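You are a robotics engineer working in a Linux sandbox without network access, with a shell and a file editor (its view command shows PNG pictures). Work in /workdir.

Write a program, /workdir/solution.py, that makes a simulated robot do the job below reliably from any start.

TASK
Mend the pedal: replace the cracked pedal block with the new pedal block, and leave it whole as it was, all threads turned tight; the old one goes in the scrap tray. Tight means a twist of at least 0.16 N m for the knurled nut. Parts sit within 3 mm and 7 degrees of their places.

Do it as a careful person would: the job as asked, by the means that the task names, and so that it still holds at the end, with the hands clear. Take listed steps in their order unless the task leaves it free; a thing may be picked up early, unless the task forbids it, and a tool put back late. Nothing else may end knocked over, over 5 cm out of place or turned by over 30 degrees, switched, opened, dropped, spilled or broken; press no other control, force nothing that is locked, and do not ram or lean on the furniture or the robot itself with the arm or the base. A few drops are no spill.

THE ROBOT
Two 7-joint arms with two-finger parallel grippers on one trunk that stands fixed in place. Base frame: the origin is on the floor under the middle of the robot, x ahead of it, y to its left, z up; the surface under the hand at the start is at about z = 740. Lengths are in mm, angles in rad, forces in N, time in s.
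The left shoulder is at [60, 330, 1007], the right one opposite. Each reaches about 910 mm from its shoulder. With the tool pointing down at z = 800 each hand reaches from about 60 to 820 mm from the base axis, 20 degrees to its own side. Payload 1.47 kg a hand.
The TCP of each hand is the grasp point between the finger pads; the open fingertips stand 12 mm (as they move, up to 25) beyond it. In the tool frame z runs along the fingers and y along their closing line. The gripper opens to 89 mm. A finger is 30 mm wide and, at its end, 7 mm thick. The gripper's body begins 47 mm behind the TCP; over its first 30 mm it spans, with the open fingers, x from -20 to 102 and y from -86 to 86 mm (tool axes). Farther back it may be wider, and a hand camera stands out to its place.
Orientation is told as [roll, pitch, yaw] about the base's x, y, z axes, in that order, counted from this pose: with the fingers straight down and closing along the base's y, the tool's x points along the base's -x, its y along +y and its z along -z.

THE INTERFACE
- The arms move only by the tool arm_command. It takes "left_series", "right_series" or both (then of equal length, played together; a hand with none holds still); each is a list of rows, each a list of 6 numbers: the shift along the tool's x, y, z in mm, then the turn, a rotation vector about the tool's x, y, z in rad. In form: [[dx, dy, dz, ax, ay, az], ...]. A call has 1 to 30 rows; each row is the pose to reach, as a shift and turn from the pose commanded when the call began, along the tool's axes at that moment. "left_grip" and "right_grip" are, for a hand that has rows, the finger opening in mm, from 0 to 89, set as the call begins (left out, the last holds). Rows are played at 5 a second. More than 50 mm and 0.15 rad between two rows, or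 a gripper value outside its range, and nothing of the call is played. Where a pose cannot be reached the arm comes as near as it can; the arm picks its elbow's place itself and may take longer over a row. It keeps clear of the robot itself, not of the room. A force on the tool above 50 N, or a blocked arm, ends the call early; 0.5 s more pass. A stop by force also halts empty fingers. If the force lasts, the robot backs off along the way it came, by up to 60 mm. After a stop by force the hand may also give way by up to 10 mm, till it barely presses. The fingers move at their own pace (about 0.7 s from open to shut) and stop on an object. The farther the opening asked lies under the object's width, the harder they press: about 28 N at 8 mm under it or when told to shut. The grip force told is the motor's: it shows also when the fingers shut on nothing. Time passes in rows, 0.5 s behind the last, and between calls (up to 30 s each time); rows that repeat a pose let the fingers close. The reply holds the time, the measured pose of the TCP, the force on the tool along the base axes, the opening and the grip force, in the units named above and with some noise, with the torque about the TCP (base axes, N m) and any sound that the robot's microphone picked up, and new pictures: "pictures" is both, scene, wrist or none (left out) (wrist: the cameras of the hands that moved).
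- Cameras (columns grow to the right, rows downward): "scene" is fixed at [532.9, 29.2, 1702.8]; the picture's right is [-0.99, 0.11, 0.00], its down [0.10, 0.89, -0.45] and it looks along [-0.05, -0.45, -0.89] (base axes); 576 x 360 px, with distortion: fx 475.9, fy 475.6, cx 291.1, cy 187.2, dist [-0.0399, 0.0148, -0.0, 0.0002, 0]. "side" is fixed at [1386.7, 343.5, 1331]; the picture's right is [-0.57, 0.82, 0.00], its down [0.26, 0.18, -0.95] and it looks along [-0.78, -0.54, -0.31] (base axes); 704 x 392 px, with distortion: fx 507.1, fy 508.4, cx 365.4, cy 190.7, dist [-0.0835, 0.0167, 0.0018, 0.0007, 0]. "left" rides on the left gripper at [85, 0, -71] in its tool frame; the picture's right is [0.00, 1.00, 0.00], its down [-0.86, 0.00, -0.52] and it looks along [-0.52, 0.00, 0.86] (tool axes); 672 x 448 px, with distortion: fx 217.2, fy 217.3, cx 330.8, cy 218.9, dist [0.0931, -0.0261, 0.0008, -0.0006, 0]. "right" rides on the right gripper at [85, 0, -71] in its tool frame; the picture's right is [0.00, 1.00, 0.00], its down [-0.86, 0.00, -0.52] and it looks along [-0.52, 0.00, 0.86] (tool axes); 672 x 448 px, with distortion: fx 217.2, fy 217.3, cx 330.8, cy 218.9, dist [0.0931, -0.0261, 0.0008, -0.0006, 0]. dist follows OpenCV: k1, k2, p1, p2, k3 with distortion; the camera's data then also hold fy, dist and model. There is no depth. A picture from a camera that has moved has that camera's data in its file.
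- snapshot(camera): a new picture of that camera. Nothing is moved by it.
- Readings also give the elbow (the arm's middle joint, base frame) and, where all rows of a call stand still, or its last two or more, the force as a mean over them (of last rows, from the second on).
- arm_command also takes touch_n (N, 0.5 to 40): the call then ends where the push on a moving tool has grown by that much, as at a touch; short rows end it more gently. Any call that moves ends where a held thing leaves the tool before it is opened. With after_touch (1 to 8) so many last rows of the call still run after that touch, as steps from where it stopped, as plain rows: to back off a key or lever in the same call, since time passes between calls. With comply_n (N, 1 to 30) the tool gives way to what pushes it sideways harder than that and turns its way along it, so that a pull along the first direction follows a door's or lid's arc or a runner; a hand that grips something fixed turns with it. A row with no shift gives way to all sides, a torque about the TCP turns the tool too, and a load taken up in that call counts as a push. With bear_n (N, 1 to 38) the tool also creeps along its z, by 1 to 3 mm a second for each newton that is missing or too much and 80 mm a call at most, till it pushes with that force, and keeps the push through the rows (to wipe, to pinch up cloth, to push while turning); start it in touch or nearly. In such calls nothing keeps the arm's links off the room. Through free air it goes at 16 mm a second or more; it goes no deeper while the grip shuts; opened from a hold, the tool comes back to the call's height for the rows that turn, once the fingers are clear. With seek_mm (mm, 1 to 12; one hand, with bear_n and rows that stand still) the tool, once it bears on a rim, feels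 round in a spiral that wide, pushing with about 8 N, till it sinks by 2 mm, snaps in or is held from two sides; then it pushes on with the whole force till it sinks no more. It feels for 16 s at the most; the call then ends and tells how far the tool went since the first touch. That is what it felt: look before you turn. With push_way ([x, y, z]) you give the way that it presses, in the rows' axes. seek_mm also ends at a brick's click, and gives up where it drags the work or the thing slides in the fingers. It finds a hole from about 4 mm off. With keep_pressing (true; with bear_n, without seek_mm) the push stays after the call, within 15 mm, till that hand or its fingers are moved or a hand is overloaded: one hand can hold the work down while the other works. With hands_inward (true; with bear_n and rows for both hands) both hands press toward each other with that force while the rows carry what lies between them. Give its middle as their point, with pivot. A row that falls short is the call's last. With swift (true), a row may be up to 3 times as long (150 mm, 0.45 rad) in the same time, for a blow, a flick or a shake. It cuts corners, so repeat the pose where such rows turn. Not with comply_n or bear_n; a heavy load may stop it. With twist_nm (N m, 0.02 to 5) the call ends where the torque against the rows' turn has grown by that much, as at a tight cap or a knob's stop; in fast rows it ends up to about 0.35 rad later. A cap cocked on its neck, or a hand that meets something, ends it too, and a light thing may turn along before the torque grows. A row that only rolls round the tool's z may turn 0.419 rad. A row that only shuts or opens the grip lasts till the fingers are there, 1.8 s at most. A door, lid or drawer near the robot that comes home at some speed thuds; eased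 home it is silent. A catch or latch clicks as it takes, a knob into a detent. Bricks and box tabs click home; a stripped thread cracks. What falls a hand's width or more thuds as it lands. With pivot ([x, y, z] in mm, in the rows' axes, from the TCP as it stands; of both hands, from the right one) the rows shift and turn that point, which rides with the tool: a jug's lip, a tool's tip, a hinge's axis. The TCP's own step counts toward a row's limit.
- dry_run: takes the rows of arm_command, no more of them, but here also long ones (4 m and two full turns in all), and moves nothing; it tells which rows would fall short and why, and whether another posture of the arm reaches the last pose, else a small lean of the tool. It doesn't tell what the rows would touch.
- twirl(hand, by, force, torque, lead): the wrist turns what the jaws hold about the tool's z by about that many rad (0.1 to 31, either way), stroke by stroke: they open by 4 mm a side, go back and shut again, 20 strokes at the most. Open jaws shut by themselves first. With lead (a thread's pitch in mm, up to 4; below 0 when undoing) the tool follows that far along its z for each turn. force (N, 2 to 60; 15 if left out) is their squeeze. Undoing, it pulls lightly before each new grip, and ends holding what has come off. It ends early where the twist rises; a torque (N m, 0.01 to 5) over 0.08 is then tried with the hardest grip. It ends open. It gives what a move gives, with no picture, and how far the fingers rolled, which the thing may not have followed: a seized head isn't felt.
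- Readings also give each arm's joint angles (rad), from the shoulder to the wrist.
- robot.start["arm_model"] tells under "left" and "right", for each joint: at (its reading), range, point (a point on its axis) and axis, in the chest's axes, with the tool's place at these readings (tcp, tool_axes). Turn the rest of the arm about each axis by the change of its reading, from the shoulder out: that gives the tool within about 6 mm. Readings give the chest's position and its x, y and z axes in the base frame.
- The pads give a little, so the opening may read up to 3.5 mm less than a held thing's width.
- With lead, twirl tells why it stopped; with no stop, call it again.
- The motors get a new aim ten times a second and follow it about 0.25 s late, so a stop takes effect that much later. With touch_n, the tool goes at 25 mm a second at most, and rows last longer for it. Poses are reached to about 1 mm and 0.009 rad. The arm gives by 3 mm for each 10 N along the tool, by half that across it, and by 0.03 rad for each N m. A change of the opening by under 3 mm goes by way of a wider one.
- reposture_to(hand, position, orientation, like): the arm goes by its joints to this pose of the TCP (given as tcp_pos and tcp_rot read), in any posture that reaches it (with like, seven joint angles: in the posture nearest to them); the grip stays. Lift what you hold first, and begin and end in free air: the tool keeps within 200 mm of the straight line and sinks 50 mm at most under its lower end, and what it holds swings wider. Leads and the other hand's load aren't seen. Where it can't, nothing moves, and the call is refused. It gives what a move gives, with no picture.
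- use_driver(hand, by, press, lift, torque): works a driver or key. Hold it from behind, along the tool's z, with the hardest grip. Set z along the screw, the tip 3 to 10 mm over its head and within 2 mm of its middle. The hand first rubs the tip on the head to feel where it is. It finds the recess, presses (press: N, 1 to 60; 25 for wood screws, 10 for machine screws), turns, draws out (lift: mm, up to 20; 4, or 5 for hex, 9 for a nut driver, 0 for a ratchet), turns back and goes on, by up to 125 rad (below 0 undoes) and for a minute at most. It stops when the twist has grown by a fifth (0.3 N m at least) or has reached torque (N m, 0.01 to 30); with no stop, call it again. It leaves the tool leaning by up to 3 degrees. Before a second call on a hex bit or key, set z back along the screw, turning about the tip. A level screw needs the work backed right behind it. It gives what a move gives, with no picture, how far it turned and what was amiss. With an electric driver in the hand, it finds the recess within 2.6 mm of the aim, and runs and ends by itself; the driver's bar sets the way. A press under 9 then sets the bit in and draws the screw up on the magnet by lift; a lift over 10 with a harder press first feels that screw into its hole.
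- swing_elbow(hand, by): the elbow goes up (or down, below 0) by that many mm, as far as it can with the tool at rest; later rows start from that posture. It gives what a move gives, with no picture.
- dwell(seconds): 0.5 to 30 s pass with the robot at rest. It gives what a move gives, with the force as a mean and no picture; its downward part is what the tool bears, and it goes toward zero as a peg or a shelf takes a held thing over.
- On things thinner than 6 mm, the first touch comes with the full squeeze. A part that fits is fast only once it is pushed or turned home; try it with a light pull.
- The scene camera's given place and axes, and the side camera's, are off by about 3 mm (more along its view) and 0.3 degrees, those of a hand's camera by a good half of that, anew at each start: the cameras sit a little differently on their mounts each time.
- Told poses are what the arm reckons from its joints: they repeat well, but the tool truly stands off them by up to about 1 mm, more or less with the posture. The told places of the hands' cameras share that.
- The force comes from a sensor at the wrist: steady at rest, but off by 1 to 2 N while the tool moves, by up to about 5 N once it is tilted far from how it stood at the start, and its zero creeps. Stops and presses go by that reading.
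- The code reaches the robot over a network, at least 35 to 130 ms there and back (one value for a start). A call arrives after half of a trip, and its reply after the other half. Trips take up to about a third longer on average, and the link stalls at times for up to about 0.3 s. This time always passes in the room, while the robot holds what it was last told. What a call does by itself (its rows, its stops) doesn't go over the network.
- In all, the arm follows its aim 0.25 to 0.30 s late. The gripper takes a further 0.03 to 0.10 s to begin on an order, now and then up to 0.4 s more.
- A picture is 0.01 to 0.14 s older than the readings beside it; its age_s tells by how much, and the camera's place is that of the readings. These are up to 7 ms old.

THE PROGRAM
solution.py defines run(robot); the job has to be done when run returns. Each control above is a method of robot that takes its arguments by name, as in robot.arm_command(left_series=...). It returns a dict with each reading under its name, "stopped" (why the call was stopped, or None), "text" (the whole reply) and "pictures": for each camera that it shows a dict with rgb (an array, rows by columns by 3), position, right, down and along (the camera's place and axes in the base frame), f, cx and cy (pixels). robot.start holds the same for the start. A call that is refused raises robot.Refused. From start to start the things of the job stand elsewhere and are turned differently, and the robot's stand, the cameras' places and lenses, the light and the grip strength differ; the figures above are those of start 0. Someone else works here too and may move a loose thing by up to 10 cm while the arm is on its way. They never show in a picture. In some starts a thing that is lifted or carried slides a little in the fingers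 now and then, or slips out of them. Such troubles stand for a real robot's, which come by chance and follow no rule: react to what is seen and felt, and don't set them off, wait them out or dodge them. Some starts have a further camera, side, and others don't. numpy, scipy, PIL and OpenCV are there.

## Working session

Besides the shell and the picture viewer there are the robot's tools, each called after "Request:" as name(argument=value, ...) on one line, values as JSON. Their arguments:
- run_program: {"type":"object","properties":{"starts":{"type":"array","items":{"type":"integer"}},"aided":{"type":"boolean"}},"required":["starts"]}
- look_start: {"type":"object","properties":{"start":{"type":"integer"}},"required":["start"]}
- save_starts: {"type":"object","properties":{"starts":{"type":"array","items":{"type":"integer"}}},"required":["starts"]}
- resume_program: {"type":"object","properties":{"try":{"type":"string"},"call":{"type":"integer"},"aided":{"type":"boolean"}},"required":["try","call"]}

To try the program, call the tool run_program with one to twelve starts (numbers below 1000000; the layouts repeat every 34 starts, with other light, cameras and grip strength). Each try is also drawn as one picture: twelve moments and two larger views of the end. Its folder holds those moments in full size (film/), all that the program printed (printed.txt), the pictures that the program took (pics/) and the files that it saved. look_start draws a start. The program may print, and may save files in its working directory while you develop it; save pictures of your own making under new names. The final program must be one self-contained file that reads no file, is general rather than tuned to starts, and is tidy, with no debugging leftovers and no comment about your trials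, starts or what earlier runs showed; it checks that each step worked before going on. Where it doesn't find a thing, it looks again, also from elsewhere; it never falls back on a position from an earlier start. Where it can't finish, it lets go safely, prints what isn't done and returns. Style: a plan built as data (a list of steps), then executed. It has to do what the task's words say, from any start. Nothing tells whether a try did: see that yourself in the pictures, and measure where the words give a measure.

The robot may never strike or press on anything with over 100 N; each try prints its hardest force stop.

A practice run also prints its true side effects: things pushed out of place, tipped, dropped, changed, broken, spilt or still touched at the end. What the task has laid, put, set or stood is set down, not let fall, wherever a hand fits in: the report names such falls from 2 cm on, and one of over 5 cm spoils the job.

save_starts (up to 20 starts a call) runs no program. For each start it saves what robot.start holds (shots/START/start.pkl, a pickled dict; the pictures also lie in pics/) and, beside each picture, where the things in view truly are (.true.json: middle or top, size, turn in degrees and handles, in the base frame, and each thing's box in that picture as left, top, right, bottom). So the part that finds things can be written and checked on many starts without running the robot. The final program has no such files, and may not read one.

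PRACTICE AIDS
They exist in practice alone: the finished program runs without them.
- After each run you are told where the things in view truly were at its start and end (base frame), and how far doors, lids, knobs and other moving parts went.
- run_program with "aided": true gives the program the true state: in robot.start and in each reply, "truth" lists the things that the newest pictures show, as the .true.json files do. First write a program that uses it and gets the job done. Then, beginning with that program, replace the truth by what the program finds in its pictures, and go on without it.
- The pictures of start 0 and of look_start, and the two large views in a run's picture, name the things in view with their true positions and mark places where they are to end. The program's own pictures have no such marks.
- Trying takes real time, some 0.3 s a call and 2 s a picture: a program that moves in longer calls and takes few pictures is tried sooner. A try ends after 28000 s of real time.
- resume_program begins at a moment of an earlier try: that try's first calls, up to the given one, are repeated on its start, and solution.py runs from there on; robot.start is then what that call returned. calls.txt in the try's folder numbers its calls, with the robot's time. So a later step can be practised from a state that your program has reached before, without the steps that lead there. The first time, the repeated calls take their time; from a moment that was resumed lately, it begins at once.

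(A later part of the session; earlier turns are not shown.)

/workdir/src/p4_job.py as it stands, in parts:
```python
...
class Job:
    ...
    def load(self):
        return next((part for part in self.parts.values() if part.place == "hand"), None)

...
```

```bash
cd /workdir && cut -c1-260 runs/035_start0/trace.txt | sed -n 370,440p; echo ------; cut -c1-260 runs/035_start4/trace.txt | sed -n 815,840p
```

```text
353 t=652.4 scrap.take_fallen {} rows=3 p=[567.5, -506.2, 820.4] r=[-0.002, 0.267, -1.028] F=[0.2, 0.4, -0.6] w=27.9 gf=28.5 q7=-2.606
354 t=654.4 scrap.bring_over_tray._dropping_travel.travel.rise {} rows=7 p=[566.9, -505.8, 958.4] r=[-0.003, 0.269, -1.028] F=[0.0, 0.7, -1.0] w=27.9 gf=27.8 q7=-2.552
355 t=655.6 scrap.bring_over_tray._dropping_travel.travel {} rows=3 p=[567.3, -506.0, 959.5] r=[0.001, 0.005, -1.031] F=[-0.1, 0.5, -1.0] w=27.9 gf=27.6 q7=-2.45
356 t=657.4 scrap.bring_over_tray._dropping_travel.travel.sweep.roll {} rows=5 p=[567.8, -505.9, 959.0] r=[0.002, 0.002, -2.986] F=[0.2, 0.5, -0.6] w=27.9 gf=27.8 q7=-0.522
357 t=659.5 scrap.bring_over_tray._dropping_travel.travel.sweep {} rows=7 p=[347.3, -358.8, 958.9] r=[0.0, -0.002, -2.988] F=[0.2, 0.4, -0.7] w=27.9 gf=28.3 q7=-0.215
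358 t=662.0 scrap.bring_over_tray._dropping_travel.travel {} rows=6 p=[347.7, -358.7, 959.6] r=[-0.003, 0.738, -2.995] F=[0.3, 0.5, -0.7] w=27.9 gf=27.9 q7=0.178
359 PIC58 scrap.bring_over_tray.look held cracked pedal block off(tool)=[ 1.5 -1.5  2.6] tilt=85
360 t=664.0 scrap.bring_over_tray.lower {} rows=11 p=[349.0, -359.9, 937.7] r=[-0.002, 0.738, -2.995] F=[0.2, 0.4, -0.6] w=27.9 gf=28.2 q7=0.346 SHORT t: 664.0
left_tcp_pos: [279.8, 329.5, 1159.5]
left_tcp_rot: [0.0, 0.0, -0.002]
left_force: [-0.2, 0.2, 0.1]
left_wrist_torque: [-0.03, -0.04, 0.01]
left_gripper_width: 88.8
left_finger_force: 0.1
left
361 PIC59 scrap.bring_over_tray.look held cracked pedal block off(tool)=[ 1.2 -1.8  2.5] tilt=85
362 t=665.6 scrap.set_down.lower {} rows=11 p=[349.8, -360.2, 933.8] r=[-0.003, 0.738, -2.995] F=[0.3, 0.4, 0.0] w=27.9 gf=28.1 q7=0.335 SHORT t: 665.6
left_tcp_pos: [279.9, 329.5, 1159.5]
left_tcp_rot: [0.0, 0.0, -0.002]
left_force: [-0.1, 0.1, 0.0]
left_wrist_torque: [-0.02, -0.03, 0.01]
left_gripper_width: 88.8
left_finger_force: 0.0
left
363 t=666.9 scrap.set_down.feel_down {'touch_n': 3.0} rows=24 p=[351.5, -360.4, 930.5] r=[-0.006, 0.729, -2.997] F=[0.1, 0.6, -0.5] w=27.9 gf=28.1 q7=0.344 SHORT t: 666.9
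left_tcp_pos: [279.8, 329.5, 1159.5]
left_tcp_rot: [0.0, 0.0, -0.002]
left_force: [-0.2, 0.1, -0.1]
left_wrist_torque: [-0.02, -0.04, 0.01]
left_gripper_width: 88.8
left_finger_force: 0.1
lef
364 REFUSED scrap.set_down.feel_down arm_command {'touch_n': 3.0, 'right_series': [[-41.253951032023174, -0.6374922059339364, 42.42064088057488, -0.0013218854973769878, 0.010063635278230364, -0.00317636009142192], [-42.94270926867561, -0.6444225837405203, 44.2
PRINT put the cracked block in the scrap tray: row 1 steps farther than a row can; nothing moved
365 t=668.0 scrap.bring_over_tray._dropping_travel.travel.rise {} rows=2 p=[350.7, -359.8, 959.4] r=[-0.002, 0.728, -2.988] F=[0.0, 0.5, -0.5] w=27.9 gf=27.4 q7=0.379
366 t=669.8 scrap.bring_over_tray._dropping_travel.travel {} rows=6 p=[351.5, -360.2, 959.5] r=[-0.005, -0.002, -2.985] F=[0.1, 0.5, -1.1] w=27.9 gf=27.4 q7=0.492
367 t=670.6 scrap.bring_over_tray._dropping_travel.travel.sweep {} rows=1 p=[347.5, -359.7, 958.9] r=[0.003, -0.002, -2.986] F=[0.6, 0.9, -0.8] w=27.9 gf=28.2 q7=0.496
368 t=672.5 scrap.bring_over_tray._dropping_travel.travel {} rows=6 p=[347.6, -359.2, 958.8] r=[0.0, 0.745, -2.993] F=[0.2, 0.5, -0.5] w=27.9 gf=28.0 q7=0.323
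369 PIC60 scrap.bring_over_tray.look held cracked pedal block off(tool)=[-0.1 -2.2  2.9] tilt=85
370 t=674.5 scrap.bring_over_tray.lower {} rows=11 p=[348.7, -360.5, 937.9] r=[0.0, 0.739, -2.986] F=[0.0, 0.7, -0.4] w=27.5 gf=28.4 q7=0.333 SHORT t: 674.5
left_tcp_pos: [279.8, 329.6, 1159.5]
left_tcp_rot: [0.0, 0.0, -0.002]
left_force: [-0.1, 0.3, 0.5]
left_wrist_torque: [-0.04, -0.03, 0.01]
left_gripper_width: 88.8
left_finger_force: 0.0
left
371 PIC61 scrap.bring_over_tray.look held cracked pedal block off(tool)=[ 1.3 -2.3  2.9] tilt=85
372 t=676.0 scrap.set_down.lower {} rows=11 p=[350.0, -360.4, 934.5] r=[0.0, 0.737, -2.987] F=[0.2, 0.4, -0.5] w=27.5 gf=27.6 q7=0.33 SHORT t: 676.0
left_tcp_pos: [279.9, 329.5, 1159.5]
left_tcp_rot: [0.0, 0.0, -0.002]
left_force: [-0.1, 0.2, 0.2]
left_wrist_torque: [-0.03, -0.02, 0.01]
left_gripper_width: 88.8
left_finger_force: 0.1
left
373 t=677.2 scrap.set_down.feel_down {'touch_n': 3.0} rows=24 p=[351.0, -361.6, 931.3] r=[-0.004, 0.728, -2.99] F=[0.2, 0.3, -0.6] w=27.5 gf=27.8 q7=0.333 SHORT t: 677.2
left_tcp_pos: [279.9, 329.5, 1159.5]
left_tcp_rot: [0.0, 0.0, -0.002]
left_force: [-0.3, 0.3, 0.3]
left_wrist_torque: [-0.05, -0.06, 0.01]
left_gripper_width: 88.8
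left_finger_force: 0.0
left
374 REFUSED scrap.set_down.feel_down arm_command {'touch_n': 3.0, 'right_series': [[-40.2288933555683, -1.701602249988192, 42.5625834913554, -0.0025525093785333285, 0.010434765401486246, -0.0016278488726540349], [-41.89911078040431, -1.715708574564568, 44.3819
PRINT put the cracked block in the scrap tray: row 1 steps farther than a row can; nothing moved
375 t=678.3 scrap.bring_over_tray._dropping_travel.travel.rise {} rows=2 p=[351.2, -361.2, 959.3] r=[-0.003, 0.73, -2.988] F=[-0.1, 0.4, -0.4] w=27.5 gf=27.7 q7=0.37
376 t=680.1 scrap.bring_over_tray._dropping_travel.travel {} rows=6 p=[351.4, -360.7, 958.5] r=[-0.005, 0.004, -2.984] F=[0.2, 0.4, -0.8] w=27.5 gf=28.0 q7=0.485
377 t=680.9 scrap.bring_over_tray._dropping_travel.travel.sweep {} rows=1 p=[346.7, -359.0, 959.2] r=[0.003, 0.004, -2.983] F=[0.3, 0.5, -0.8] w=27.5 gf=28.1 q7=0.492
378 t=682.7 scrap.bring_over_tray._dropping_travel.travel {} rows=6 p=[347.2, -359.2, 958.9] r=[0.0, 0.742, -2.99] F=[-0.4, 0.2, -0.3] w=27.5 gf=27.9 q7=0.318
379 PIC62 scrap.bring_over_tray.look held cracked pedal block off(tool)=[ 0.9 -2.1  2.5] tilt=85
------
776 t=1365.2 put_on.fetch.put_by._find_fallen.find_fallen.find_below.confirm_fallen.look_round._dropping_travel.travel {} rows=1 p=[727.6, -22.7, 945.3] r=[0.002, 0.238, 2.66] F=[-0.6, -0.8, 0.4] w=60.5 gf=0.1 q7=-0.024
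777 t=1366.7 put_on.fetch.put_by._find_fallen.find_fallen.find_below.confirm_fallen.look_round._dropping_travel.travel.sweep.roll {'left_grip': 60.0} rows=5 p=[728.1, -21.9, 945.0] r=[0.222, -0.077, -1.735] F=[-0.4, -0.8, 0.4] w=60.5 gf=0.1 q7=1.813
778 t=1367.5 put_on.fetch.put_by._find_fallen.find_fallen.find_below.confirm_fallen.look_round._dropping_travel.travel.sweep {'left_grip': 60.0} rows=1 p=[731.1, -24.7, 946.7] r=[0.241, -0.08, -1.74] F=[-0.3, -0.3, 0.3] w=60.5 gf=0.0 q7=1.812
779 t=1368.6 put_on.fetch.put_by._find_fallen.find_fallen.find_below.confirm_fallen.look_round.lower {} rows=2 p=[732.0, -24.6, 927.3] r=[0.23, -0.079, -1.738] F=[-0.3, 0.2, 0.1] w=60.5 gf=0.1 q7=1.806
780 t=1370.1 put_on.fetch.put_by._find_fallen.find_fallen.find_below.confirm_fallen.look_round.lower {'touch_n': 6} rows=5 p=[731.9, -25.5, 902.8] r=[0.213, -0.067, -1.737] F=[-0.2, -0.6, 0.2] w=60.5 gf=0.0 q7=1.81
781 PIC155 put_on.fetch.put_by._find_fallen.find_fallen.find_below.confirm_fallen.look_round under pedal block [707.0, -20.0, 769.0] tilt=57
782 t=1372.0 put_on.fetch.put_by._find_fallen.find_fallen.find_below.look_round._dropping_travel.travel.rise {} rows=2 p=[731.9, -24.8, 926.1] r=[0.226, -0.073, -1.735] F=[-0.1, -0.3, 0.0] w=60.5 gf=0.0 q7=1.813
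783 t=1373.6 put_on.fetch.put_by._find_fallen.find_fallen.find_below.look_round._dropping_travel.travel {} rows=1 p=[730.8, -24.1, 959.4] r=[0.251, -0.086, -1.739] F=[-0.9, -0.4, 0.6] w=60.5 gf=0.1 q7=1.813
784 t=1375.1 put_on.fetch.put_by._find_fallen.find_fallen.find_below.look_round._dropping_travel.travel {} rows=1 p=[726.6, -22.6, 960.5] r=[0.234, -0.084, -1.726] F=[-0.6, -0.4, 0.4] w=60.5 gf=0.1 q7=1.826
785 t=1377.7 put_on.fetch.put_by._find_fallen.find_fallen.find_below.look_round._dropping_travel.travel.sweep {'left_grip': 60.0} rows=24 p=[722.6, 66.2, 959.8] r=[0.166, -0.049, -2.788] F=[-0.4, -0.4, 0.6] w=60.5 gf=0.0 q7=0.668 SHORT t: 1377.7
left_tcp_pos: [722.6, 66.2, 959.8]
left_tcp_rot: [0.166, -0.049, -2.788]
left_force: [-0.4, -0.4, 0.6]
left_wrist_torque: [0.05, -0.03, -0.02]
left_gripper_width: 60.5
left_finger_force: 0.0
786 REFUSED put_on.fetch.put_by._find_fallen.find_fallen.find_below.look_round._dropping_travel.travel.sweep arm_command {'left_series': [[49.9325101544475, -146.32202951076127, -27.894633559045076, 0.14872296429421597, -0.16095002900285785, 1.8782950350270247
PRINT put on the new block: row 1 steps farther than a row can; nothing moved
787 t=1378.5 leave_safely.grip {'left_grip': 60.5} rows=1 p=[722.5, 66.2, 959.9] r=[0.166, -0.049, -2.786] F=[-0.5, -0.4, 0.6] w=60.5 gf=0.1 q7=0.67
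PRINT GONE put on the new block
788 t=1379.7 withdraw._dropping_travel.travel {} rows=3 p=[719.8, 67.9, 1056.7] r=[0.262, 0.058, -2.786] F=[-0.5, -0.5, -1.1] w=59.9 gf=0.0 q7=0.661
789 t=1380.8 withdraw._dropping_travel.travel {} rows=2 p=[715.7, 69.3, 1060.1] r=[0.142, 0.152, -2.791] F=[-0.5, -0.3, 0.5] w=60.5 gf=0.1 q7=0.691
790 t=1382.2 withdraw._dropping_travel.travel.sweep.roll {} rows=3 p=[715.6, 68.9, 1059.8] r=[-0.025, 0.206, 2.637] F=[-0.6, -0.4, 1.0] w=60.5 gf=0.0 q7=-0.122
791 t=1383.8 withdraw._dropping_travel.travel.sweep {} rows=4 p=[594.7, 26.8, 1061.7] r=[0.0, 0.0, 2.627] F=[-0.4, 0.1, 0.8] w=60.5 gf=0.1 q7=0.007
PRINT The pedal is mended, and the cracked block is in the scrap tray.
```

```bash
cd /workdir && cat dev/drop4.py; cat src/dbg.py; cat dev/build4.sh; cat build.sh
```

```text
# ======== development only: deliberate drops over the pedal, to try the recovery ========
_travel=Job.travel; _bring3=Job.bring_over_seat
DROPPED=set()
def where(job,part):
    job.arm.look(); key={'end plate':'end plate','cracked block':'cracked','new block':'pedal block'}.get(part.name,'knurled')
    T=[t for t in job.robot.pics[-1]['truth'] if key in t['name'] and not (part.name=='new block' and 'cracked' in t['name'])]
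    others=[p.middle for p in job.parts.values() if p is not part and p.kind is part.kind and p.place in('table','pedal','tray')]+[job.level(job.centre+ROD_OFFSET*heading(job.angle),86)]*(part.kind is BLOCK)
    T=[t for t in T if all(np.linalg.norm(t['centre']-o)>8 for o in others)]
    y=np.cross(UP,heading(job.angle)); y*=-np.sign(y@job.table.to_leaflet)
    return [(np.round((t['centre']-job.centre)@np.column_stack([heading(job.angle),y,UP])).astype(int).tolist(),t['tilt']) for t in T]
def drop(job):
    part,arm=job.load,job.arm
    DROPPED.add(part.name)
    rng=np.random.default_rng(int(job.centre[0]*100)+len(part.name)+ord(part.name[0])+5)
    hand=hand_points(part.width+8); best=None
    while best is None:
        target=job.centre+rng.uniform(48,85)*heading(rng.uniform(0,6.3))
        for _ in range(250):
            rot=pointing_down(arm.easy_yaw(target)+rng.uniform(-2.3,2.3),rng.uniform(-0.8,0.8))
            for h in range(30+10*(part.kind is not NUT),110,8):
                p=target+h*UP-rot@part.middle
                body=p+np.vstack([part.points,(part.points+part.middle)/2])@rot.T
                if job.clearance(p+hand@rot.T)>5 and job.clearance(body)>4 and arm.slack(p,rot)>15:
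                    if best is None or h<best[0]: best=h,p,rot
                    break
    h,p,rot=best
    _travel(job,p,rot); job.feel_down(p,rot,5,7); arm.grip(part.kind.width+8)
    job.rise(); arm.grip(0); job.travel(target,pointing_down(yaw_of(rot)),None,220) if False else None
    keep=part.place; part.place='lost'; _travel(job,target,pointing_down(yaw_of(rot)),None,220); part.place=keep
    print('DROP',part.name,h,where(job,part))
    job.check_load()
def _dropping_travel(job,point,rotation,grip=None,height=0.0):
    if job.load and job.load.release is None and job.load.name not in DROPPED: drop(job)
    _travel(job,point,rotation,grip,height)
Job.travel=_dropping_travel
_bw=Job.best_way_to_take
def _best(job,part,rests):
    w=_bw(job,part,rests)
    if w: print('WAY lean %.2f open %d rel %.2f'%(np.arccos(-w[0][1][2,2].clip(-1,1)),w[1],np.arccos(-w[2].release[2,2].clip(-1,1))))
    return w
Job.best_way_to_take=_best
GONE=set()
_attempt=attempt
def attempt(job,step):
    if step.arguments and step.arguments[0] in GONE: return True
    if 'screw on' in step.what or 'tighten' in step.what or 'check the' in step.what or 'put on the end' in step.what: return True
    ok=_attempt(job,step)
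    if not ok and step.arguments:
        GONE.add(step.arguments[0]); _attempt(job,LET_GO); print('GONE',step.what); return True
    return ok
ATTEMPTS=6


# ======== development only ========
import pickle, sys, traceback
class _Rec:
    def __init__(s, robot):
        s.r=robot; s.start=robot.start; s.Refused=robot.Refused; s.f=open('trace.txt','w'); s.pics=[]; s.job=None; s.n=0; s.t=0; s.last=robot.start
    def who(s):
        fr=sys._getframe(3); o=[]
        while fr and fr.f_code.co_name not in ('attempt','run'):
            o.append(fr.f_code.co_name); fr=fr.f_back
        return '.'.join(x for x in o[::-1] if x not in ('command','move','go'))
    def note(s,x): s.f.write(x+'\n'); s.f.flush()
    def __getattr__(s,name):
        def call(**kw):
            s.n+=1; who=s.who()
            try: r=getattr(s.r,name)(**kw)
            except s.Refused as e:
                s.note(f'{s.n} REFUSED {who} {name} {kw} {e}'); raise
            h=kw.get('hand') or ('left' if 'left_series' in kw else 'right' if 'right_series' in kw else s.job.arm.side)
            if name=='snapshot':
                a=s.job.arm; T=[t for t in r.get('truth') or [] if 'centre' in t and any(k in t['name'] for k in ('block','knurled nut','end plate','tray'))]
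                pic=r['pictures'][kw['camera']]
                s.pics.append(dict(n=s.n,tag=who,pic={k:v for k,v in pic.items() if k!='rgb'},jpg=cv2.imencode('.png',pic['rgb'])[1],p=a.position,R=a.rotation,w=a.width,truth=T,mount=a.mount_error,
                    centre=s.job.centre,angle=s.job.angle,parts={k:(p.place,p.foot,p.axes) for k,p in s.job.parts.items()}))
                ld=s.job.load; x=''
                if ld and T:
                    c=a.position+a.rotation@(ld.middle)
                    t=min(T,key=lambda t:np.linalg.norm(t['centre']-c))
                    x=f" held {t['name']} off(tool)={np.round((t['centre']-c)@a.rotation,1)} tilt={t['tilt']}"
                elif T and 'look_round' in who:
                    t=min(T,key=lambda t:apart(t['centre'],a.position)); x=f" under {t['name']} {t['centre']} tilt={t['tilt']}"
                s.note(f"{s.n} PIC{len(s.pics)-1} {who}{x}")
            elif name!='dry_run':
                s.t=r['t']; rows=kw.get(h+'_series')
                o={k:v for k,v in kw.items() if 'series' not in k and k!='hand'}
                s.note(f"{s.n} t={r['t']} {who} {o} rows={len(rows) if rows else 0} p={r[h+'_tcp_pos']} r={r[h+'_tcp_rot']} F={r[h+'_force']} w={r[h+'_gripper_width']} gf={r[h+'_finger_force']} q7={r[h+'_joint angles'][6]}"
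                       +(f" STOP {r['stopped']}" if r['stopped'] else '')+(' SHORT '+r['text'][:200] if 'reach' in r['text'] else '')+''.join(f' {k}={r[k]}' for k in ('fingers rolled','sound','sounds') if k in r)
                       +(' TEXT '+r['text'][:400] if 'seek_mm' in kw else ''))
            return r
        return call
CHECK_TIGHT=True
def check_tight(rec):
    j=rec.job; a=j.arm
    for name in ('first nut','second nut'):
        nut=j.parts[name]
        if nut.place!='pedal' or nut.turned_in<20 or j.parts['new block'].place!='pedal': return
        def yaw():
            a.look(); T=[t for t in rec.pics[-1]['truth'] if 'nut' in t['name'] and apart(t['centre'],j.seat(name))<5]
            return T and T[0]['yaw']
        j.reach_round_nut(nut,0.3); y0=yaw(); a.grip(0); a.grip(0); t0=a.reading[a.side+'_wrist_torque'][2]; w=a.twist
        a.roll(-0.45,0.016,twist_nm=0.165); st=a.stopped; t1=a.reading[a.side+'_wrist_torque'][2]; w-=a.twist
        a.grip(32); print('TIGHT',name,y0,yaw(),'rolled %.2f'%w,t0,t1,bool(st))
    j.rise()
_ff=Job.find_fallen
def _find_fallen(job,part):
    _ff(job,part)
    T=[t for e in job.robot.pics[-3:] for t in e['truth']]
    t=min(T,key=lambda t:np.linalg.norm(t['centre']-part.middle),default=None)
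    print('FOUND',part.name,part.place,'tilt %.0f'%np.degrees(np.arccos(part.axes[2,2].clip(-1,1))),t and (t['name'][:7],t['tilt'],np.round(part.middle-t['centre']).astype(int).tolist()))
Job.find_fallen=_find_fallen
_bo=Job.bring_over_seat
def _bring(job,part,yaw):
    _bo(job,part,yaw); keep=job.arm.reading
    if 'truth' in job.robot.start: job.arm.look()
Job.bring_over_seat=_bring
_run=run
def run(robot):
    rec=_Rec(robot); init=Job.__init__
    def hook(self,r): init(self,r); rec.job=self
    Job.__init__=hook
    global print
    import builtins
    def print(*a):
        builtins.print(f'[{rec.n} t={rec.t}]',*a); rec.note('PRINT '+' '.join(map(str,a)))
    try:
        _run(rec)
        if CHECK_TIGHT: check_tight(rec)
    except Exception: builtins.print(traceback.format_exc()[-260:]); rec.note(traceback.format_exc())
    finally: pickle.dump(rec.pics,open('log.pkl','wb'))
cd /workdir; cat src/p?_*.py dev/drop4.py src/dbg.py | sed "s/^CHECK_TIGHT=True/CHECK_TIGHT=False/; s/builtins.print(f'\[{rec.n} t={rec.t}\]',\*a);/builtins.print(rec.n,*[str(x).split(': ')[-1][:70] for x in a]);/" > solution.py; python -m py_compile solution.py
#!/bin/bash
cd /workdir/src
if [ "$1" = final ]; then cat p?_*.py > ../solution.py; else cat p?_*.py dbg.py > ../solution.py; fi
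python -m py_compile ../solution.py && wc -l ../solution.py
```

```bash
cd /workdir && for s in 10 47 3 2 23 31 18 5 9 1 0 4; do echo "== $s"; grep -n -B4 "fingers don't get down" runs/035_start$s/trace.txt | grep -v "^--" | grep "feel_down\|SHORT" | cut -c1-250 | head -8; done
```

```text
== 10
98-94 t=189.8 take_off_nut.put_by.take_fallen.feel_down {'touch_n': 7.0} rows=24 p=[598.5, 428.0, 831.5] r=[0.009, -0.812, 0.834] F=[0.8, -0.7, 0.6] w=38.4 gf=0.0 q7=-0.925 STOP stopped in row 22 (left hand): the force on the tool changed by as much 
141-134 t=259.7 take_off_nut.put_by.take_fallen.feel_down {'touch_n': 7.0} rows=24 p=[599.1, 428.3, 808.5] r=[0.0, -0.81, 0.998] F=[0.8, 1.0, 0.2] w=38.4 gf=0.0 q7=-0.855
142-135 t=260.5 take_off_nut.put_by.take_fallen.feel_down {'touch_n': 7.0} rows=1 p=[598.9, 428.6, 803.2] r=[0.0, -0.81, 0.998] F=[0.7, 0.9, 0.3] w=38.4 gf=0.1 q7=-0.84
143-136 t=263.5 take_off_nut.put_by.take_fallen.feel_down {'touch_n': 5.0} rows=13 p=[598.9, 428.6, 781.3] r=[-0.002, -0.808, 0.999] F=[1.1, 1.0, 0.4] w=38.4 gf=0.1 q7=-0.778 STOP stopped in row 12 (left hand): the force on the tool changed by as muc
186-176 t=336.2 take_off_nut.put_by.take_fallen.feel_down {'touch_n': 7.0} rows=24 p=[596.1, 426.6, 812.9] r=[0.005, -0.981, 0.784] F=[-0.2, 1.4, 3.6] w=38.4 gf=0.1 q7=-0.611
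187-177 t=337.3 take_off_nut.put_by.take_fallen.feel_down {'touch_n': 7.0} rows=2 p=[596.1, 426.3, 812.0] r=[0.007, -0.972, 0.776] F=[-0.4, 1.2, 2.9] w=38.4 gf=0.1 q7=-0.618 STOP stopped in row 2 (left hand): the force on the tool changed by as much 
230-217 t=406.5 take_off_nut.put_by.take_fallen.feel_down {'touch_n': 7.0} rows=24 p=[598.7, 430.8, 863.0] r=[0.005, -0.812, 0.609] F=[1.0, 1.3, 1.5] w=38.4 gf=0.0 q7=-0.995 STOP stopped in row 16 (left hand): the force on the tool changed by as much
273-257 t=474.1 take_off_nut.put_by.take_fallen.feel_down {'touch_n': 7.0} rows=24 p=[598.6, 424.8, 811.3] r=[0.002, -0.986, 1.009] F=[1.0, 1.1, 0.5] w=38.4 gf=0.0 q7=-0.654
== 47
100-96 t=194.7 take_off_nut.put_by.take_fallen.feel_down {'touch_n': 7.0} rows=24 p=[671.2, -124.1, 928.6] r=[0.0, -0.805, 2.089] F=[-0.6, 0.3, -0.6] w=38.0 gf=0.1 q7=1.145 STOP stopped in row 6 (right hand): the force on the tool changed by as much 
140-133 t=262.5 take_off_nut.put_by.take_fallen.feel_down {'touch_n': 7.0} rows=24 p=[656.8, -99.6, 870.5] r=[0.0, -0.803, -1.051] F=[0.0, -0.6, 0.4] w=38.0 gf=0.1 q7=-1.051 STOP stopped in row 14 (right hand): the force on the tool changed by as muc
183-173 t=336.1 take_off_nut.put_by.take_fallen.feel_down {'touch_n': 7.0} rows=24 p=[662.2, -124.4, 858.7] r=[0.0, -0.805, 1.564] F=[-2.1, 2.7, 0.9] w=38.0 gf=0.0 q7=1.119 STOP stopped in row 16 (right hand): the force on the tool changed by as much
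224-211 t=405.4 take_off_nut.put_by.take_fallen.feel_down {'touch_n': 7.0} rows=24 p=[658.5, -96.7, 871.0] r=[0.002, -0.81, -1.253] F=[0.5, -0.9, 0.7] w=38.0 gf=0.0 q7=-1.011 STOP stopped in row 14 (right hand): the force on the tool changed by as mu
266-250 t=477.4 take_off_nut.put_by.take_fallen.feel_down {'touch_n': 7.0} rows=24 p=[652.0, -103.6, 875.0] r=[0.011, -0.813, -0.639] F=[1.8, -1.2, 0.2] w=38.0 gf=0.0 q7=-1.127 STOP stopped in row 13 (right hand): the force on the tool changed by as 
== 3
374-360 t=693.9 take_off_plate.put_by.take_fallen.feel_down {'touch_n': 7.0} rows=24 p=[611.4, 41.4, 818.1] r=[0.0, -0.813, 1.206] F=[0.5, -0.1, -0.2] w=44.5 gf=0.0 q7=-1.075 STOP stopped in row 24 (left hand): the force on the tool changed by as muc
412-395 t=747.0 take_off_plate.put_by.take_fallen.feel_down {'touch_n': 7.0} rows=24 p=[616.1, 52.6, 856.2] r=[-0.009, -0.805, -1.944] F=[-0.2, -1.0, 0.2] w=44.5 gf=0.0 q7=0.915 STOP stopped in row 17 (left hand): the force on the tool changed by as 
452-432 t=806.0 take_off_plate.put_by.take_fallen.feel_down {'touch_n': 7.0} rows=24 p=[610.5, 38.8, 831.3] r=[0.0, -0.989, 1.194] F=[0.3, 0.0, -0.3] w=44.5 gf=0.2 q7=-1.052 STOP stopped in row 22 (left hand): the force on the tool changed by as much
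491-468 t=864.2 take_off_plate.put_by.take_fallen.feel_down {'touch_n': 7.0} rows=24 p=[604.8, 38.1, 842.3] r=[0.005, -0.806, 0.677] F=[2.0, 0.0, 0.6] w=33.3 gf=0.0 q7=-1.194 STOP stopped in row 20 (left hand): the force on the tool changed by as muc
529-503 t=921.4 take_off_plate.put_by.take_fallen.feel_down {'touch_n': 7.0} rows=24 p=[617.7, 55.8, 863.4] r=[-0.003, -0.986, -1.935] F=[1.3, -0.9, 0.0] w=44.0 gf=0.1 q7=0.864 STOP stopped in row 15 (left hand): the force on the tool changed by as m
727-685 t=1274.6 put_on.fetch.put_by.take_fallen.feel_down {'touch_n': 7.0} rows=24 p=[518.4, -6.4, 860.7] r=[0.002, -0.81, -1.253] F=[0.5, -0.4, 0.8] w=40.3 gf=0.0 q7=1.068 STOP stopped in row 16 (left hand): the force on the tool changed by as much
760-715 t=1332.5 put_on.fetch.put_by.take_fallen.feel_down {'touch_n': 7.0} rows=24 p=[521.1, -8.0, 854.8] r=[-0.002, -0.801, -1.473] F=[0.5, -1.6, 1.4] w=40.3 gf=0.2 q7=1.019 STOP stopped in row 17 (left hand): the force on the tool changed by as mu
794-746 t=1390.5 put_on.fetch.put_by.take_fallen.feel_down {'touch_n': 7.0} rows=24 p=[517.9, -4.7, 866.9] r=[0.003, -0.981, -1.237] F=[0.8, -1.6, 0.0] w=40.3 gf=0.0 q7=0.841 STOP stopped in row 15 (left hand): the force on the tool changed by as muc
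== 2
310-296 t=580.5 take_off_nut.put_by.take_fallen.feel_down {'touch_n': 7.0} rows=24 p=[508.8, 517.0, 815.3] r=[0.0, -0.805, -1.569] F=[-0.3, 1.0, -3.4] w=38.0 gf=0.1 q7=0.846 STOP stopped in row 24 (left hand): the force on the tool changed by as much
353-336 t=647.9 take_off_nut.put_by.take_fallen.feel_down {'touch_n': 7.0} rows=24 p=[508.9, 521.7, 817.4] r=[0.011, -0.986, -1.635] F=[0.0, 1.1, -4.1] w=38.0 gf=0.1 q7=0.838 STOP stopped in row 24 (left hand): the force on the tool changed by as muc
396-376 t=718.3 take_off_nut.put_by.take_fallen.feel_down {'touch_n': 7.0} rows=24 p=[511.2, 517.5, 808.6] r=[0.004, -0.807, -1.843] F=[-0.9, 1.5, -1.3] w=38.0 gf=0.1 q7=0.815
397-377 t=719.5 take_off_nut.put_by.take_fallen.feel_down {'touch_n': 7.0} rows=1 p=[511.8, 517.9, 807.0] r=[0.005, -0.808, -1.847] F=[0.2, 0.8, -3.1] w=38.0 gf=0.1 q7=0.813 STOP stopped in row 1 (left hand): the force on the tool changed by as much 
440-417 t=787.3 take_off_nut.put_by.take_fallen.feel_down {'touch_n': 7.0} rows=24 p=[509.0, 517.0, 834.4] r=[0.005, -0.794, -1.408] F=[-0.7, 0.6, -0.6] w=38.0 gf=0.0 q7=0.962 STOP stopped in row 22 (left hand): the force on the tool changed by as mu
483-457 t=854.5 take_off_nut.put_by.take_fallen.feel_down {'touch_n': 7.0} rows=24 p=[512.3, 521.1, 811.8] r=[-0.004, -0.978, -1.831] F=[-1.3, 1.3, -1.2] w=38.0 gf=0.1 q7=0.84
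484-458 t=855.7 take_off_nut.put_by.take_fallen.feel_down {'touch_n': 7.0} rows=2 p=[512.9, 520.6, 802.6] r=[0.007, -0.981, -1.845] F=[-1.7, 1.3, -0.7] w=38.0 gf=0.0 q7=0.829
485-459 t=857.0 take_off_nut.put_by.take_fallen.feel_down {'touch_n': 5.0} rows=13 p=[512.7, 519.9, 800.0] r=[0.0, -0.984, -1.838] F=[-0.1, 0.9, -3.6] w=38.0 gf=0.1 q7=0.833 STOP stopped in row 3 (left hand): the force on the tool changed by as much 
== 23
95-91 t=183.3 take_off_nut.put_by.take_fallen.feel_down {'touch_n': 7.0} rows=24 p=[734.2, -14.3, 839.5] r=[-0.007, -0.803, -1.614] F=[-0.1, -0.9, 0.8] w=38.0 gf=0.0 q7=1.47 STOP stopped in row 20 (left hand): the force on the tool changed by as much
141-134 t=257.9 take_off_nut.put_by.take_fallen.feel_down {'touch_n': 7.0} rows=24 p=[728.4, -22.4, 805.4] r=[-0.003, -0.812, 0.516] F=[-0.2, -0.7, 0.1] w=38.0 gf=0.0 q7=-1.37
142-135 t=259.0 take_off_nut.put_by.take_fallen.feel_down {'touch_n': 7.0} rows=2 p=[727.6, -23.0, 795.0] r=[-0.003, -0.812, 0.516] F=[-0.4, -0.6, 0.0] w=38.0 gf=0.1 q7=-1.358
143-136 t=260.4 take_off_nut.put_by.take_fallen.feel_down {'touch_n': 5.0} rows=11 p=[728.0, -22.9, 793.0] r=[-0.003, -0.812, 0.516] F=[-0.7, 0.0, 0.2] w=38.0 gf=0.1 q7=-1.358 STOP stopped in row 4 (left hand): the force on the tool changed by as muc
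188-178 t=331.1 take_off_nut.put_by.take_fallen.feel_down {'touch_n': 7.0} rows=24 p=[731.0, -15.4, 842.2] r=[0.004, -0.807, -1.049] F=[0.0, -1.3, 0.7] w=38.0 gf=0.1 q7=1.627 STOP stopped in row 20 (left hand): the force on the tool changed by as muc
234-221 t=403.1 take_off_nut.put_by.take_fallen.feel_down {'touch_n': 7.0} rows=24 p=[729.5, -24.8, 808.1] r=[-0.009, -0.808, 0.731] F=[-2.4, 1.0, 3.4] w=38.0 gf=0.1 q7=-1.391
235-222 t=404.4 take_off_nut.put_by.take_fallen.feel_down {'touch_n': 7.0} rows=2 p=[730.0, -24.4, 800.1] r=[-0.014, -0.804, 0.735] F=[-0.2, -0.2, 0.7] w=38.0 gf=0.1 q7=-1.381 STOP stopped in row 2 (left hand): the force on the tool changed by as muc
279-263 t=473.5 take_off_nut.put_by.take_fallen.feel_down {'touch_n': 7.0} rows=24 p=[733.8, -14.1, 842.2] r=[-0.003, -0.806, -1.36] F=[3.6, -1.5, -0.9] w=38.0 gf=0.0 q7=1.503 STOP stopped in row 19 (left hand): the force on the tool changed by as mu
== 31
88-84 t=171.9 take_off_nut.put_by.take_fallen.feel_down {'touch_n': 7.0} rows=24 p=[561.4, -49.6, 827.8] r=[0.002, -0.812, -0.265] F=[0.2, 0.6, -0.1] w=38.0 gf=0.1 q7=-0.894 STOP stopped in row 23 (left hand): the force on the tool changed by as much
125-118 t=229.2 take_off_nut.put_by.take_fallen.feel_down {'touch_n': 7.0} rows=24 p=[571.2, -41.0, 888.4] r=[0.011, -0.81, -1.267] F=[-0.4, -2.4, 0.2] w=38.0 gf=0.1 q7=1.244 STOP stopped in row 11 (left hand): the force on the tool changed by as muc
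162-152 t=290.3 take_off_nut.put_by.take_fallen.feel_down {'touch_n': 7.0} rows=24 p=[567.2, -54.0, 829.7] r=[-0.002, -0.814, 0.059] F=[0.1, 0.2, 0.2] w=38.0 gf=0.6 q7=-1.166 STOP stopped in row 23 (left hand): the force on the tool changed by as muc
199-186 t=350.5 take_off_nut.put_by.take_fallen.feel_down {'touch_n': 7.0} rows=24 p=[566.9, -54.6, 833.7] r=[0.002, -0.807, 0.218] F=[-0.1, 0.4, 0.4] w=38.0 gf=0.1 q7=-1.215 STOP stopped in row 22 (left hand): the force on the tool changed by as muc
236-220 t=409.4 take_off_nut.put_by.take_fallen.feel_down {'touch_n': 7.0} rows=24 p=[567.1, -53.6, 826.7] r=[0.003, -0.813, -0.117] F=[-0.1, 0.2, 0.2] w=38.0 gf=0.2 q7=-1.115 STOP stopped in row 24 (left hand): the force on the tool changed by as mu
316-294 t=570.2 take_off_nut.put_by.take_fallen.feel_down {'touch_n': 7.0} rows=24 p=[634.1, -82.6, 808.8] r=[-0.005, -0.812, 0.525] F=[-0.3, 0.3, 0.1] w=38.5 gf=0.0 q7=-1.4
317-295 t=571.2 take_off_nut.put_by.take_fallen.feel_down {'touch_n': 7.0} rows=2 p=[633.9, -82.8, 798.5] r=[-0.005, -0.812, 0.525] F=[-0.4, 0.5, -0.1] w=38.5 gf=0.1 q7=-1.389
318-296 t=572.9 take_off_nut.put_by.take_fallen.feel_down {'touch_n': 5.0} rows=11 p=[634.3, -82.9, 793.4] r=[-0.009, -0.801, 0.525] F=[-0.4, 0.9, 0.5] w=38.0 gf=0.0 q7=-1.388 STOP stopped in row 5 (left hand): the force on the tool changed by as muc
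== 18
== 5
== 9
88-84 t=176.3 take_off_nut.put_by.take_fallen.feel_down {'touch_n': 7.0} rows=24 p=[634.9, -2.8, 852.8] r=[-0.004, -0.808, -2.047] F=[2.7, 0.1, 0.9] w=38.0 gf=0.1 q7=1.082 STOP stopped in row 18 (left hand): the force on the tool changed by as much a
127-120 t=245.1 take_off_nut.put_by.take_fallen.feel_down {'touch_n': 7.0} rows=24 p=[636.0, 0.5, 862.3] r=[0.0, -0.99, -2.051] F=[1.0, 0.0, 0.6] w=38.0 gf=0.0 q7=1.044 STOP stopped in row 16 (left hand): the force on the tool changed by as much as w
163-153 t=302.9 take_off_nut.put_by.take_fallen.feel_down {'touch_n': 7.0} rows=24 p=[633.7, -2.4, 862.0] r=[0.0, -0.805, -1.831] F=[0.9, -0.8, 0.6] w=38.0 gf=0.1 q7=1.122 STOP stopped in row 16 (left hand): the force on the tool changed by as much a
199-186 t=361.7 take_off_nut.put_by.take_fallen.feel_down {'touch_n': 7.0} rows=24 p=[634.5, 1.0, 868.9] r=[0.002, -0.988, -1.83] F=[0.4, -0.1, 0.4] w=38.0 gf=0.0 q7=1.023 STOP stopped in row 14 (left hand): the force on the tool changed by as much a
239-223 t=429.6 take_off_nut.put_by.take_fallen.feel_down {'touch_n': 7.0} rows=24 p=[621.3, -26.3, 834.8] r=[0.0, -0.803, 0.993] F=[-0.6, 0.0, 0.2] w=38.0 gf=0.1 q7=-1.101 STOP stopped in row 21 (left hand): the force on the tool changed by as much 
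313-291 t=579.5 take_off_nut.put_by.take_fallen.feel_down {'touch_n': 7.0} rows=24 p=[609.3, 1.0, 860.6] r=[0.004, -0.81, -0.876] F=[0.5, -0.4, 1.4] w=38.4 gf=0.0 q7=1.236 STOP stopped in row 16 (left hand): the force on the tool changed by as much a
350-325 t=642.1 take_off_nut.put_by.take_fallen.feel_down {'touch_n': 7.0} rows=24 p=[612.4, 2.5, 863.5] r=[-0.002, -0.808, -1.103] F=[1.3, -1.2, 0.9] w=38.4 gf=0.0 q7=1.23 STOP stopped in row 16 (left hand): the force on the tool changed by as much 
387-359 t=703.3 take_off_nut.put_by.take_fallen.feel_down {'touch_n': 7.0} rows=24 p=[609.2, 1.0, 865.6] r=[0.0, -0.988, -0.887] F=[0.6, -0.4, 0.0] w=38.4 gf=0.0 q7=0.813 STOP stopped in row 14 (left hand): the force on the tool changed by as much as
== 1
95-91 t=184.5 take_off_nut.put_by.take_fallen.feel_down {'touch_n': 7.0} rows=24 p=[713.0, 55.7, 825.9] r=[0.004, -0.002, -2.248] F=[0.4, -0.4, 0.5] w=31.2 gf=0.3 q7=1.323 STOP stopped in row 24 (left hand): the force on the tool changed by as much a
139-132 t=257.6 take_off_nut.put_by.take_fallen.feel_down {'touch_n': 7.0} rows=24 p=[715.8, 58.9, 825.5] r=[-0.004, -0.091, 0.89] F=[0.1, -1.4, 1.4] w=31.2 gf=0.1 q7=-1.651 STOP stopped in row 23 (left hand): the force on the tool changed by as much
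182-172 t=325.3 take_off_nut.put_by.take_fallen.feel_down {'touch_n': 7.0} rows=24 p=[721.6, 66.9, 826.2] r=[-0.002, 0.0, -2.26] F=[-0.1, -0.4, 0.4] w=31.2 gf=0.1 q7=1.278 STOP stopped in row 23 (left hand): the force on the tool changed by as much a
226-213 t=396.2 take_off_nut.put_by.take_fallen.feel_down {'touch_n': 7.0} rows=24 p=[717.4, 61.5, 826.0] r=[-0.005, 0.087, 0.841] F=[-0.1, -0.3, 1.6] w=31.2 gf=0.3 q7=-1.826 STOP stopped in row 23 (left hand): the force on the tool changed by as muc
269-253 t=463.9 take_off_nut.put_by.take_fallen.feel_down {'touch_n': 7.0} rows=24 p=[720.0, 63.8, 826.1] r=[-0.003, 0.178, -2.249] F=[0.4, -1.0, 1.1] w=31.2 gf=0.1 q7=1.386 STOP stopped in row 24 (left hand): the force on the tool changed by as much
355-333 t=631.4 take_off_nut.put_by.take_fallen.feel_down {'touch_n': 7.0} rows=24 p=[692.7, 36.3, 827.9] r=[-0.003, 0.269, -2.311] F=[-0.4, -0.9, 1.6] w=31.2 gf=0.3 q7=1.408 STOP stopped in row 23 (left hand): the force on the tool changed by as muc
399-374 t=704.3 take_off_nut.put_by.take_fallen.feel_down {'touch_n': 7.0} rows=24 p=[695.7, 38.3, 810.1] r=[0.007, 0.084, -1.524] F=[-0.3, -0.5, -0.1] w=37.8 gf=0.0 q7=2.032
400-375 t=705.1 take_off_nut.put_by.take_fallen.feel_down {'touch_n': 7.0} rows=1 p=[696.4, 38.1, 805.3] r=[0.002, 0.093, -1.524] F=[-0.4, -0.3, -0.5] w=37.8 gf=0.0 q7=2.033
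== 0
== 4
```

```bash
cd /workdir && grep -c SHORT runs/035_start*/trace.txt; ls runs/035_start0; grep -n "^36[0-4]" runs/035_start0/calls.txt | cut -c1-400
```

```text
runs/035_start0/trace.txt:15
runs/035_start1/trace.txt:0
runs/035_start10/trace.txt:0
runs/035_start18/trace.txt:0
runs/035_start2/trace.txt:0
runs/035_start23/trace.txt:0
runs/035_start3/trace.txt:0
runs/035_start31/trace.txt:0
runs/035_start4/trace.txt:1
runs/035_start47/trace.txt:0
runs/035_start5/trace.txt:0
runs/035_start9/trace.txt:0
calls.txt
film
film.png
log.pkl
pics
printed.txt
solution.py
trace.txt
360:360 664.0 s arm_command
361:361 664.1 s snapshot
362:362 665.6 s arm_command
363:363 666.9 s arm_command
364:364 668.0 s arm_command
```

```bash
cd /workdir && cat dev/edit.py; cat dev/t_blk.py; cat dev/t_top2.py; cat dev/lib.py; python - <<'E'
import pickle
s=pickle.load(open('shots/0/start.pkl','rb'))
import pprint; pprint.pprint(s['arm_model']['right'])
E
```

```text
def sub(path, pairs):
    path='/workdir/src/'+path
    s=open(path).read()
    for a,b in pairs:
        assert s.count(a)==1,(s.count(a),a)
        s=s.replace(a,b)
    open(path,'w').write(s)
def between(path,a,b):
    s=open('/workdir/src/'+path).read()
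    i=s.index(a); return s[i:s.index(b,i)]
from t_top2 import *
from PIL import Image
CASES=[('032_start0',295,'cracked block'),('032_start23',401,'cracked block'),('032_start1',542,'cracked block'),('032_start10',444,'cracked block'),('032_start2',313,'cracked block'),('032_start4',350,'cracked block')]
def case(run,n,name):
    L=log(run); k=max(i for i,e in enumerate(L) if e['n']<=n); j,L=job_from(run,k)
    for e in L[4:k]:
        j.note_tray(view(e))
    part=j.parts[name]; vs=[view(e) for e in L[k-2:k+1]]
    T=[t for e in L[k-2:k+1] for t in e['truth'] if 'cracked' in t['name']][0]
    s,f,a=j.silhouettes(vs,part).fit(np.array(T['centre']),j.floor_under); part.put('fallen',f,a)
    return j,part,vs,T,s
if __name__=='__main__':
    rows=[]; out=[]
    for c in CASES:
        j,part,vs,T,s=case(*c); w=j.best_way_to_take(part,part.kind.rests[1:]); out.append((j.tray,part.foot,part.axes))
        print(c,round(s,2),part.middle.round(),round(np.degrees(np.arccos(part.axes[2,2]))),T['centre'],T['tilt'],'grips',len(list(j.grips_on(part))),'way',w is not None)
        ims=[]
        for v in vs[:2]:
            im=cv2.resize(v.picture['rgb'],None,fx=2,fy=2,interpolation=cv2.INTER_CUBIC); im=np.uint8(255*(im/255)**0.7)
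            for mid,turn,half,top in j.obstacles(part):
                P=j.level(mid,0)+S.cuboid(*half,top-740)@S.turned(S.UP,turn).T
                cv2.polylines(im,[cv2.convexHull(np.int32(v.project(P[1::2])*2+.5))],True,(255,0,255),1)
            cv2.polylines(im,[cv2.convexHull(np.int32(v.project(part.points)*2+.5))],True,(0,255,0),1)
            cc=np.int32(v.project(part.middle)*2); im=cv2.copyMakeBorder(im,150,150,150,150,0); ims.append(im[cc[1]:cc[1]+300,cc[0]:cc[0]+300])
        rows.append(np.hstack(ims))
    Image.fromarray(np.vstack([np.hstack(rows[i:i+2]) for i in (0,2,4)])).save('/tmp/v.png')
from lib import *
import time
def job_from(run,k=-1):
    L=log(run); lay=int(run.split('start')[1])%34
    class R:
        start=pickle.load(open(f'/workdir/shots/{lay}/start.pkl','rb')); Refused=Exception
    j=S.Job(R()); e=L[k]; j.centre,j.angle=e['centre'],e['angle']; j.arm=min(j.arms,key=lambda a:S.apart(a.shoulder,j.centre))
    j.views=[view(dict(x,mount=e['mount'])) for x in L[:4]]; j.table=S.TableMap(j.views,j.centre)
    for v in j.views[::-1]: j.note_tray(v)
    for n,(pl,f,a) in e['parts'].items():
        if f is not None: j.parts[n].put(pl,f,a)
    return j,L
def top_fit(j,L,part,k):
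    vs=[view(e) for e in L[k:][:3]]; j.look_round=lambda *a:vs
    return j.fit_on_pedal(part)
if __name__=='__main__':
    for run in ('031_start3','031_start9','031_start1','031_start23','031_start0','031_start2','031_start10','031_start5'):
        j,L=job_from(run); part=[p for p in j.parts.values() if p.place=='lost'][0]; t=time.time()
        s,f,a=top_fit(j,L,part,-3); part.put('fallen',f,a); t1=time.time()-t
        c=0; w=j.best_way_to_take(part,part.kind.rests)
        print(run,round(s,2),round(t1),'s',round(c) if w else None,w and (((w[0][0]-j.centre)@S.turned(S.UP,j.angle)).round(),w[0][1][:,2].round(2),(w[0][1][:,1]@S.turned(S.UP,j.angle)).round(2),w[1],w[2].release[:,2].round(2)))
    exec(open('/workdir/dev/resume_lib.py').read(),S.__dict__)
    for run in ('029_start257','030_start257'):
        class R:
            start=pickle.load(open('/workdir/shots/19/start.pkl','rb')); Refused=Exception
        j=S.Job(R()); S.restore(j,'027_start257','left',(629,7,740),np.radians(45),(447,-37,-110),{'first nut':('table',(725,187,740)),'second nut':('table',(714,126,740)),'end plate':('lost',(629,7,740)),'new block':('table',(615,155,740)),'cracked block':('pedal',None)})
        part=j.parts['end plate']; s,f,a=top_fit(j,log(run),part,3); part.put('fallen',f,a); c=0; w=j.best_way_to_take(part,part.kind.rests)
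        print(run,round(s,2),part.middle.round(),np.degrees(np.arccos(a[2,2])).round(),w and (w[0][0].round(),w[0][1][:,2].round(2),w[1],w[2].width,w[2].release[:,2].round(2)))
import pickle,cv2,numpy as np,sys
sys.path.insert(0,'/workdir')
import importlib.util
import glob
src=''.join(open(f).read() for f in sorted(glob.glob('/workdir/src/p?_*.py')))
import types
S=types.ModuleType('S'); sys.modules['S']=S; exec(compile(src,'S','exec'),S.__dict__)
def log(run): return pickle.load(open(f'/workdir/runs/{run}/log.pkl','rb'))
def view(e):
    pic=dict(e['pic'],rgb=cv2.imdecode(e['jpg'],1))
    return S.View(pic,True,e['mount'])
{'at': [-1.21649, -0.60633, 0.55362, 1.90468, 0.30997, 1.75929, 2.45446],
 'axis': [[0.0, 0.0, 1.0],
          [0.9379, 0.3469, 0.0],
          [-0.1977, 0.5345, 0.8217],
          [0.648, 0.7003, -0.2996],
          [0.7597, -0.6222, 0.1887],
          [0.6336, 0.7736, -0.0001],
          [0.001, -0.001, -1.0]],
 'point': [[60.0, -330.0, 0.0],
           [60.0, -330.0, 0.0],
           [2.1, -173.4, 240.8],
           [40.7, -198.2, 266.2],
           [305.1, -384.2, 403.3],
           [305.1, -384.2, 403.3],
           [364.0, -432.5, 306.5]],
 'range': [[-3.05433, 3.05433],
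           [-2.02458, 2.05949],
           [-3.05433, 3.05433],
           [-0.05236, 3.15905],
           [-3.05433, 3.05433],
           [-1.65806, 3.10669],
           [-3.05433, 3.05433]],
 'slides': [False, False, False, False, False, False, False],
 'tcp': [364.2, -432.6, 156.7],
 'tool_axes': [[-1.0, -0.0009, -0.001],
               [-0.0009, 1.0, -0.001],
               [0.001, -0.001, -1.0]]}
```

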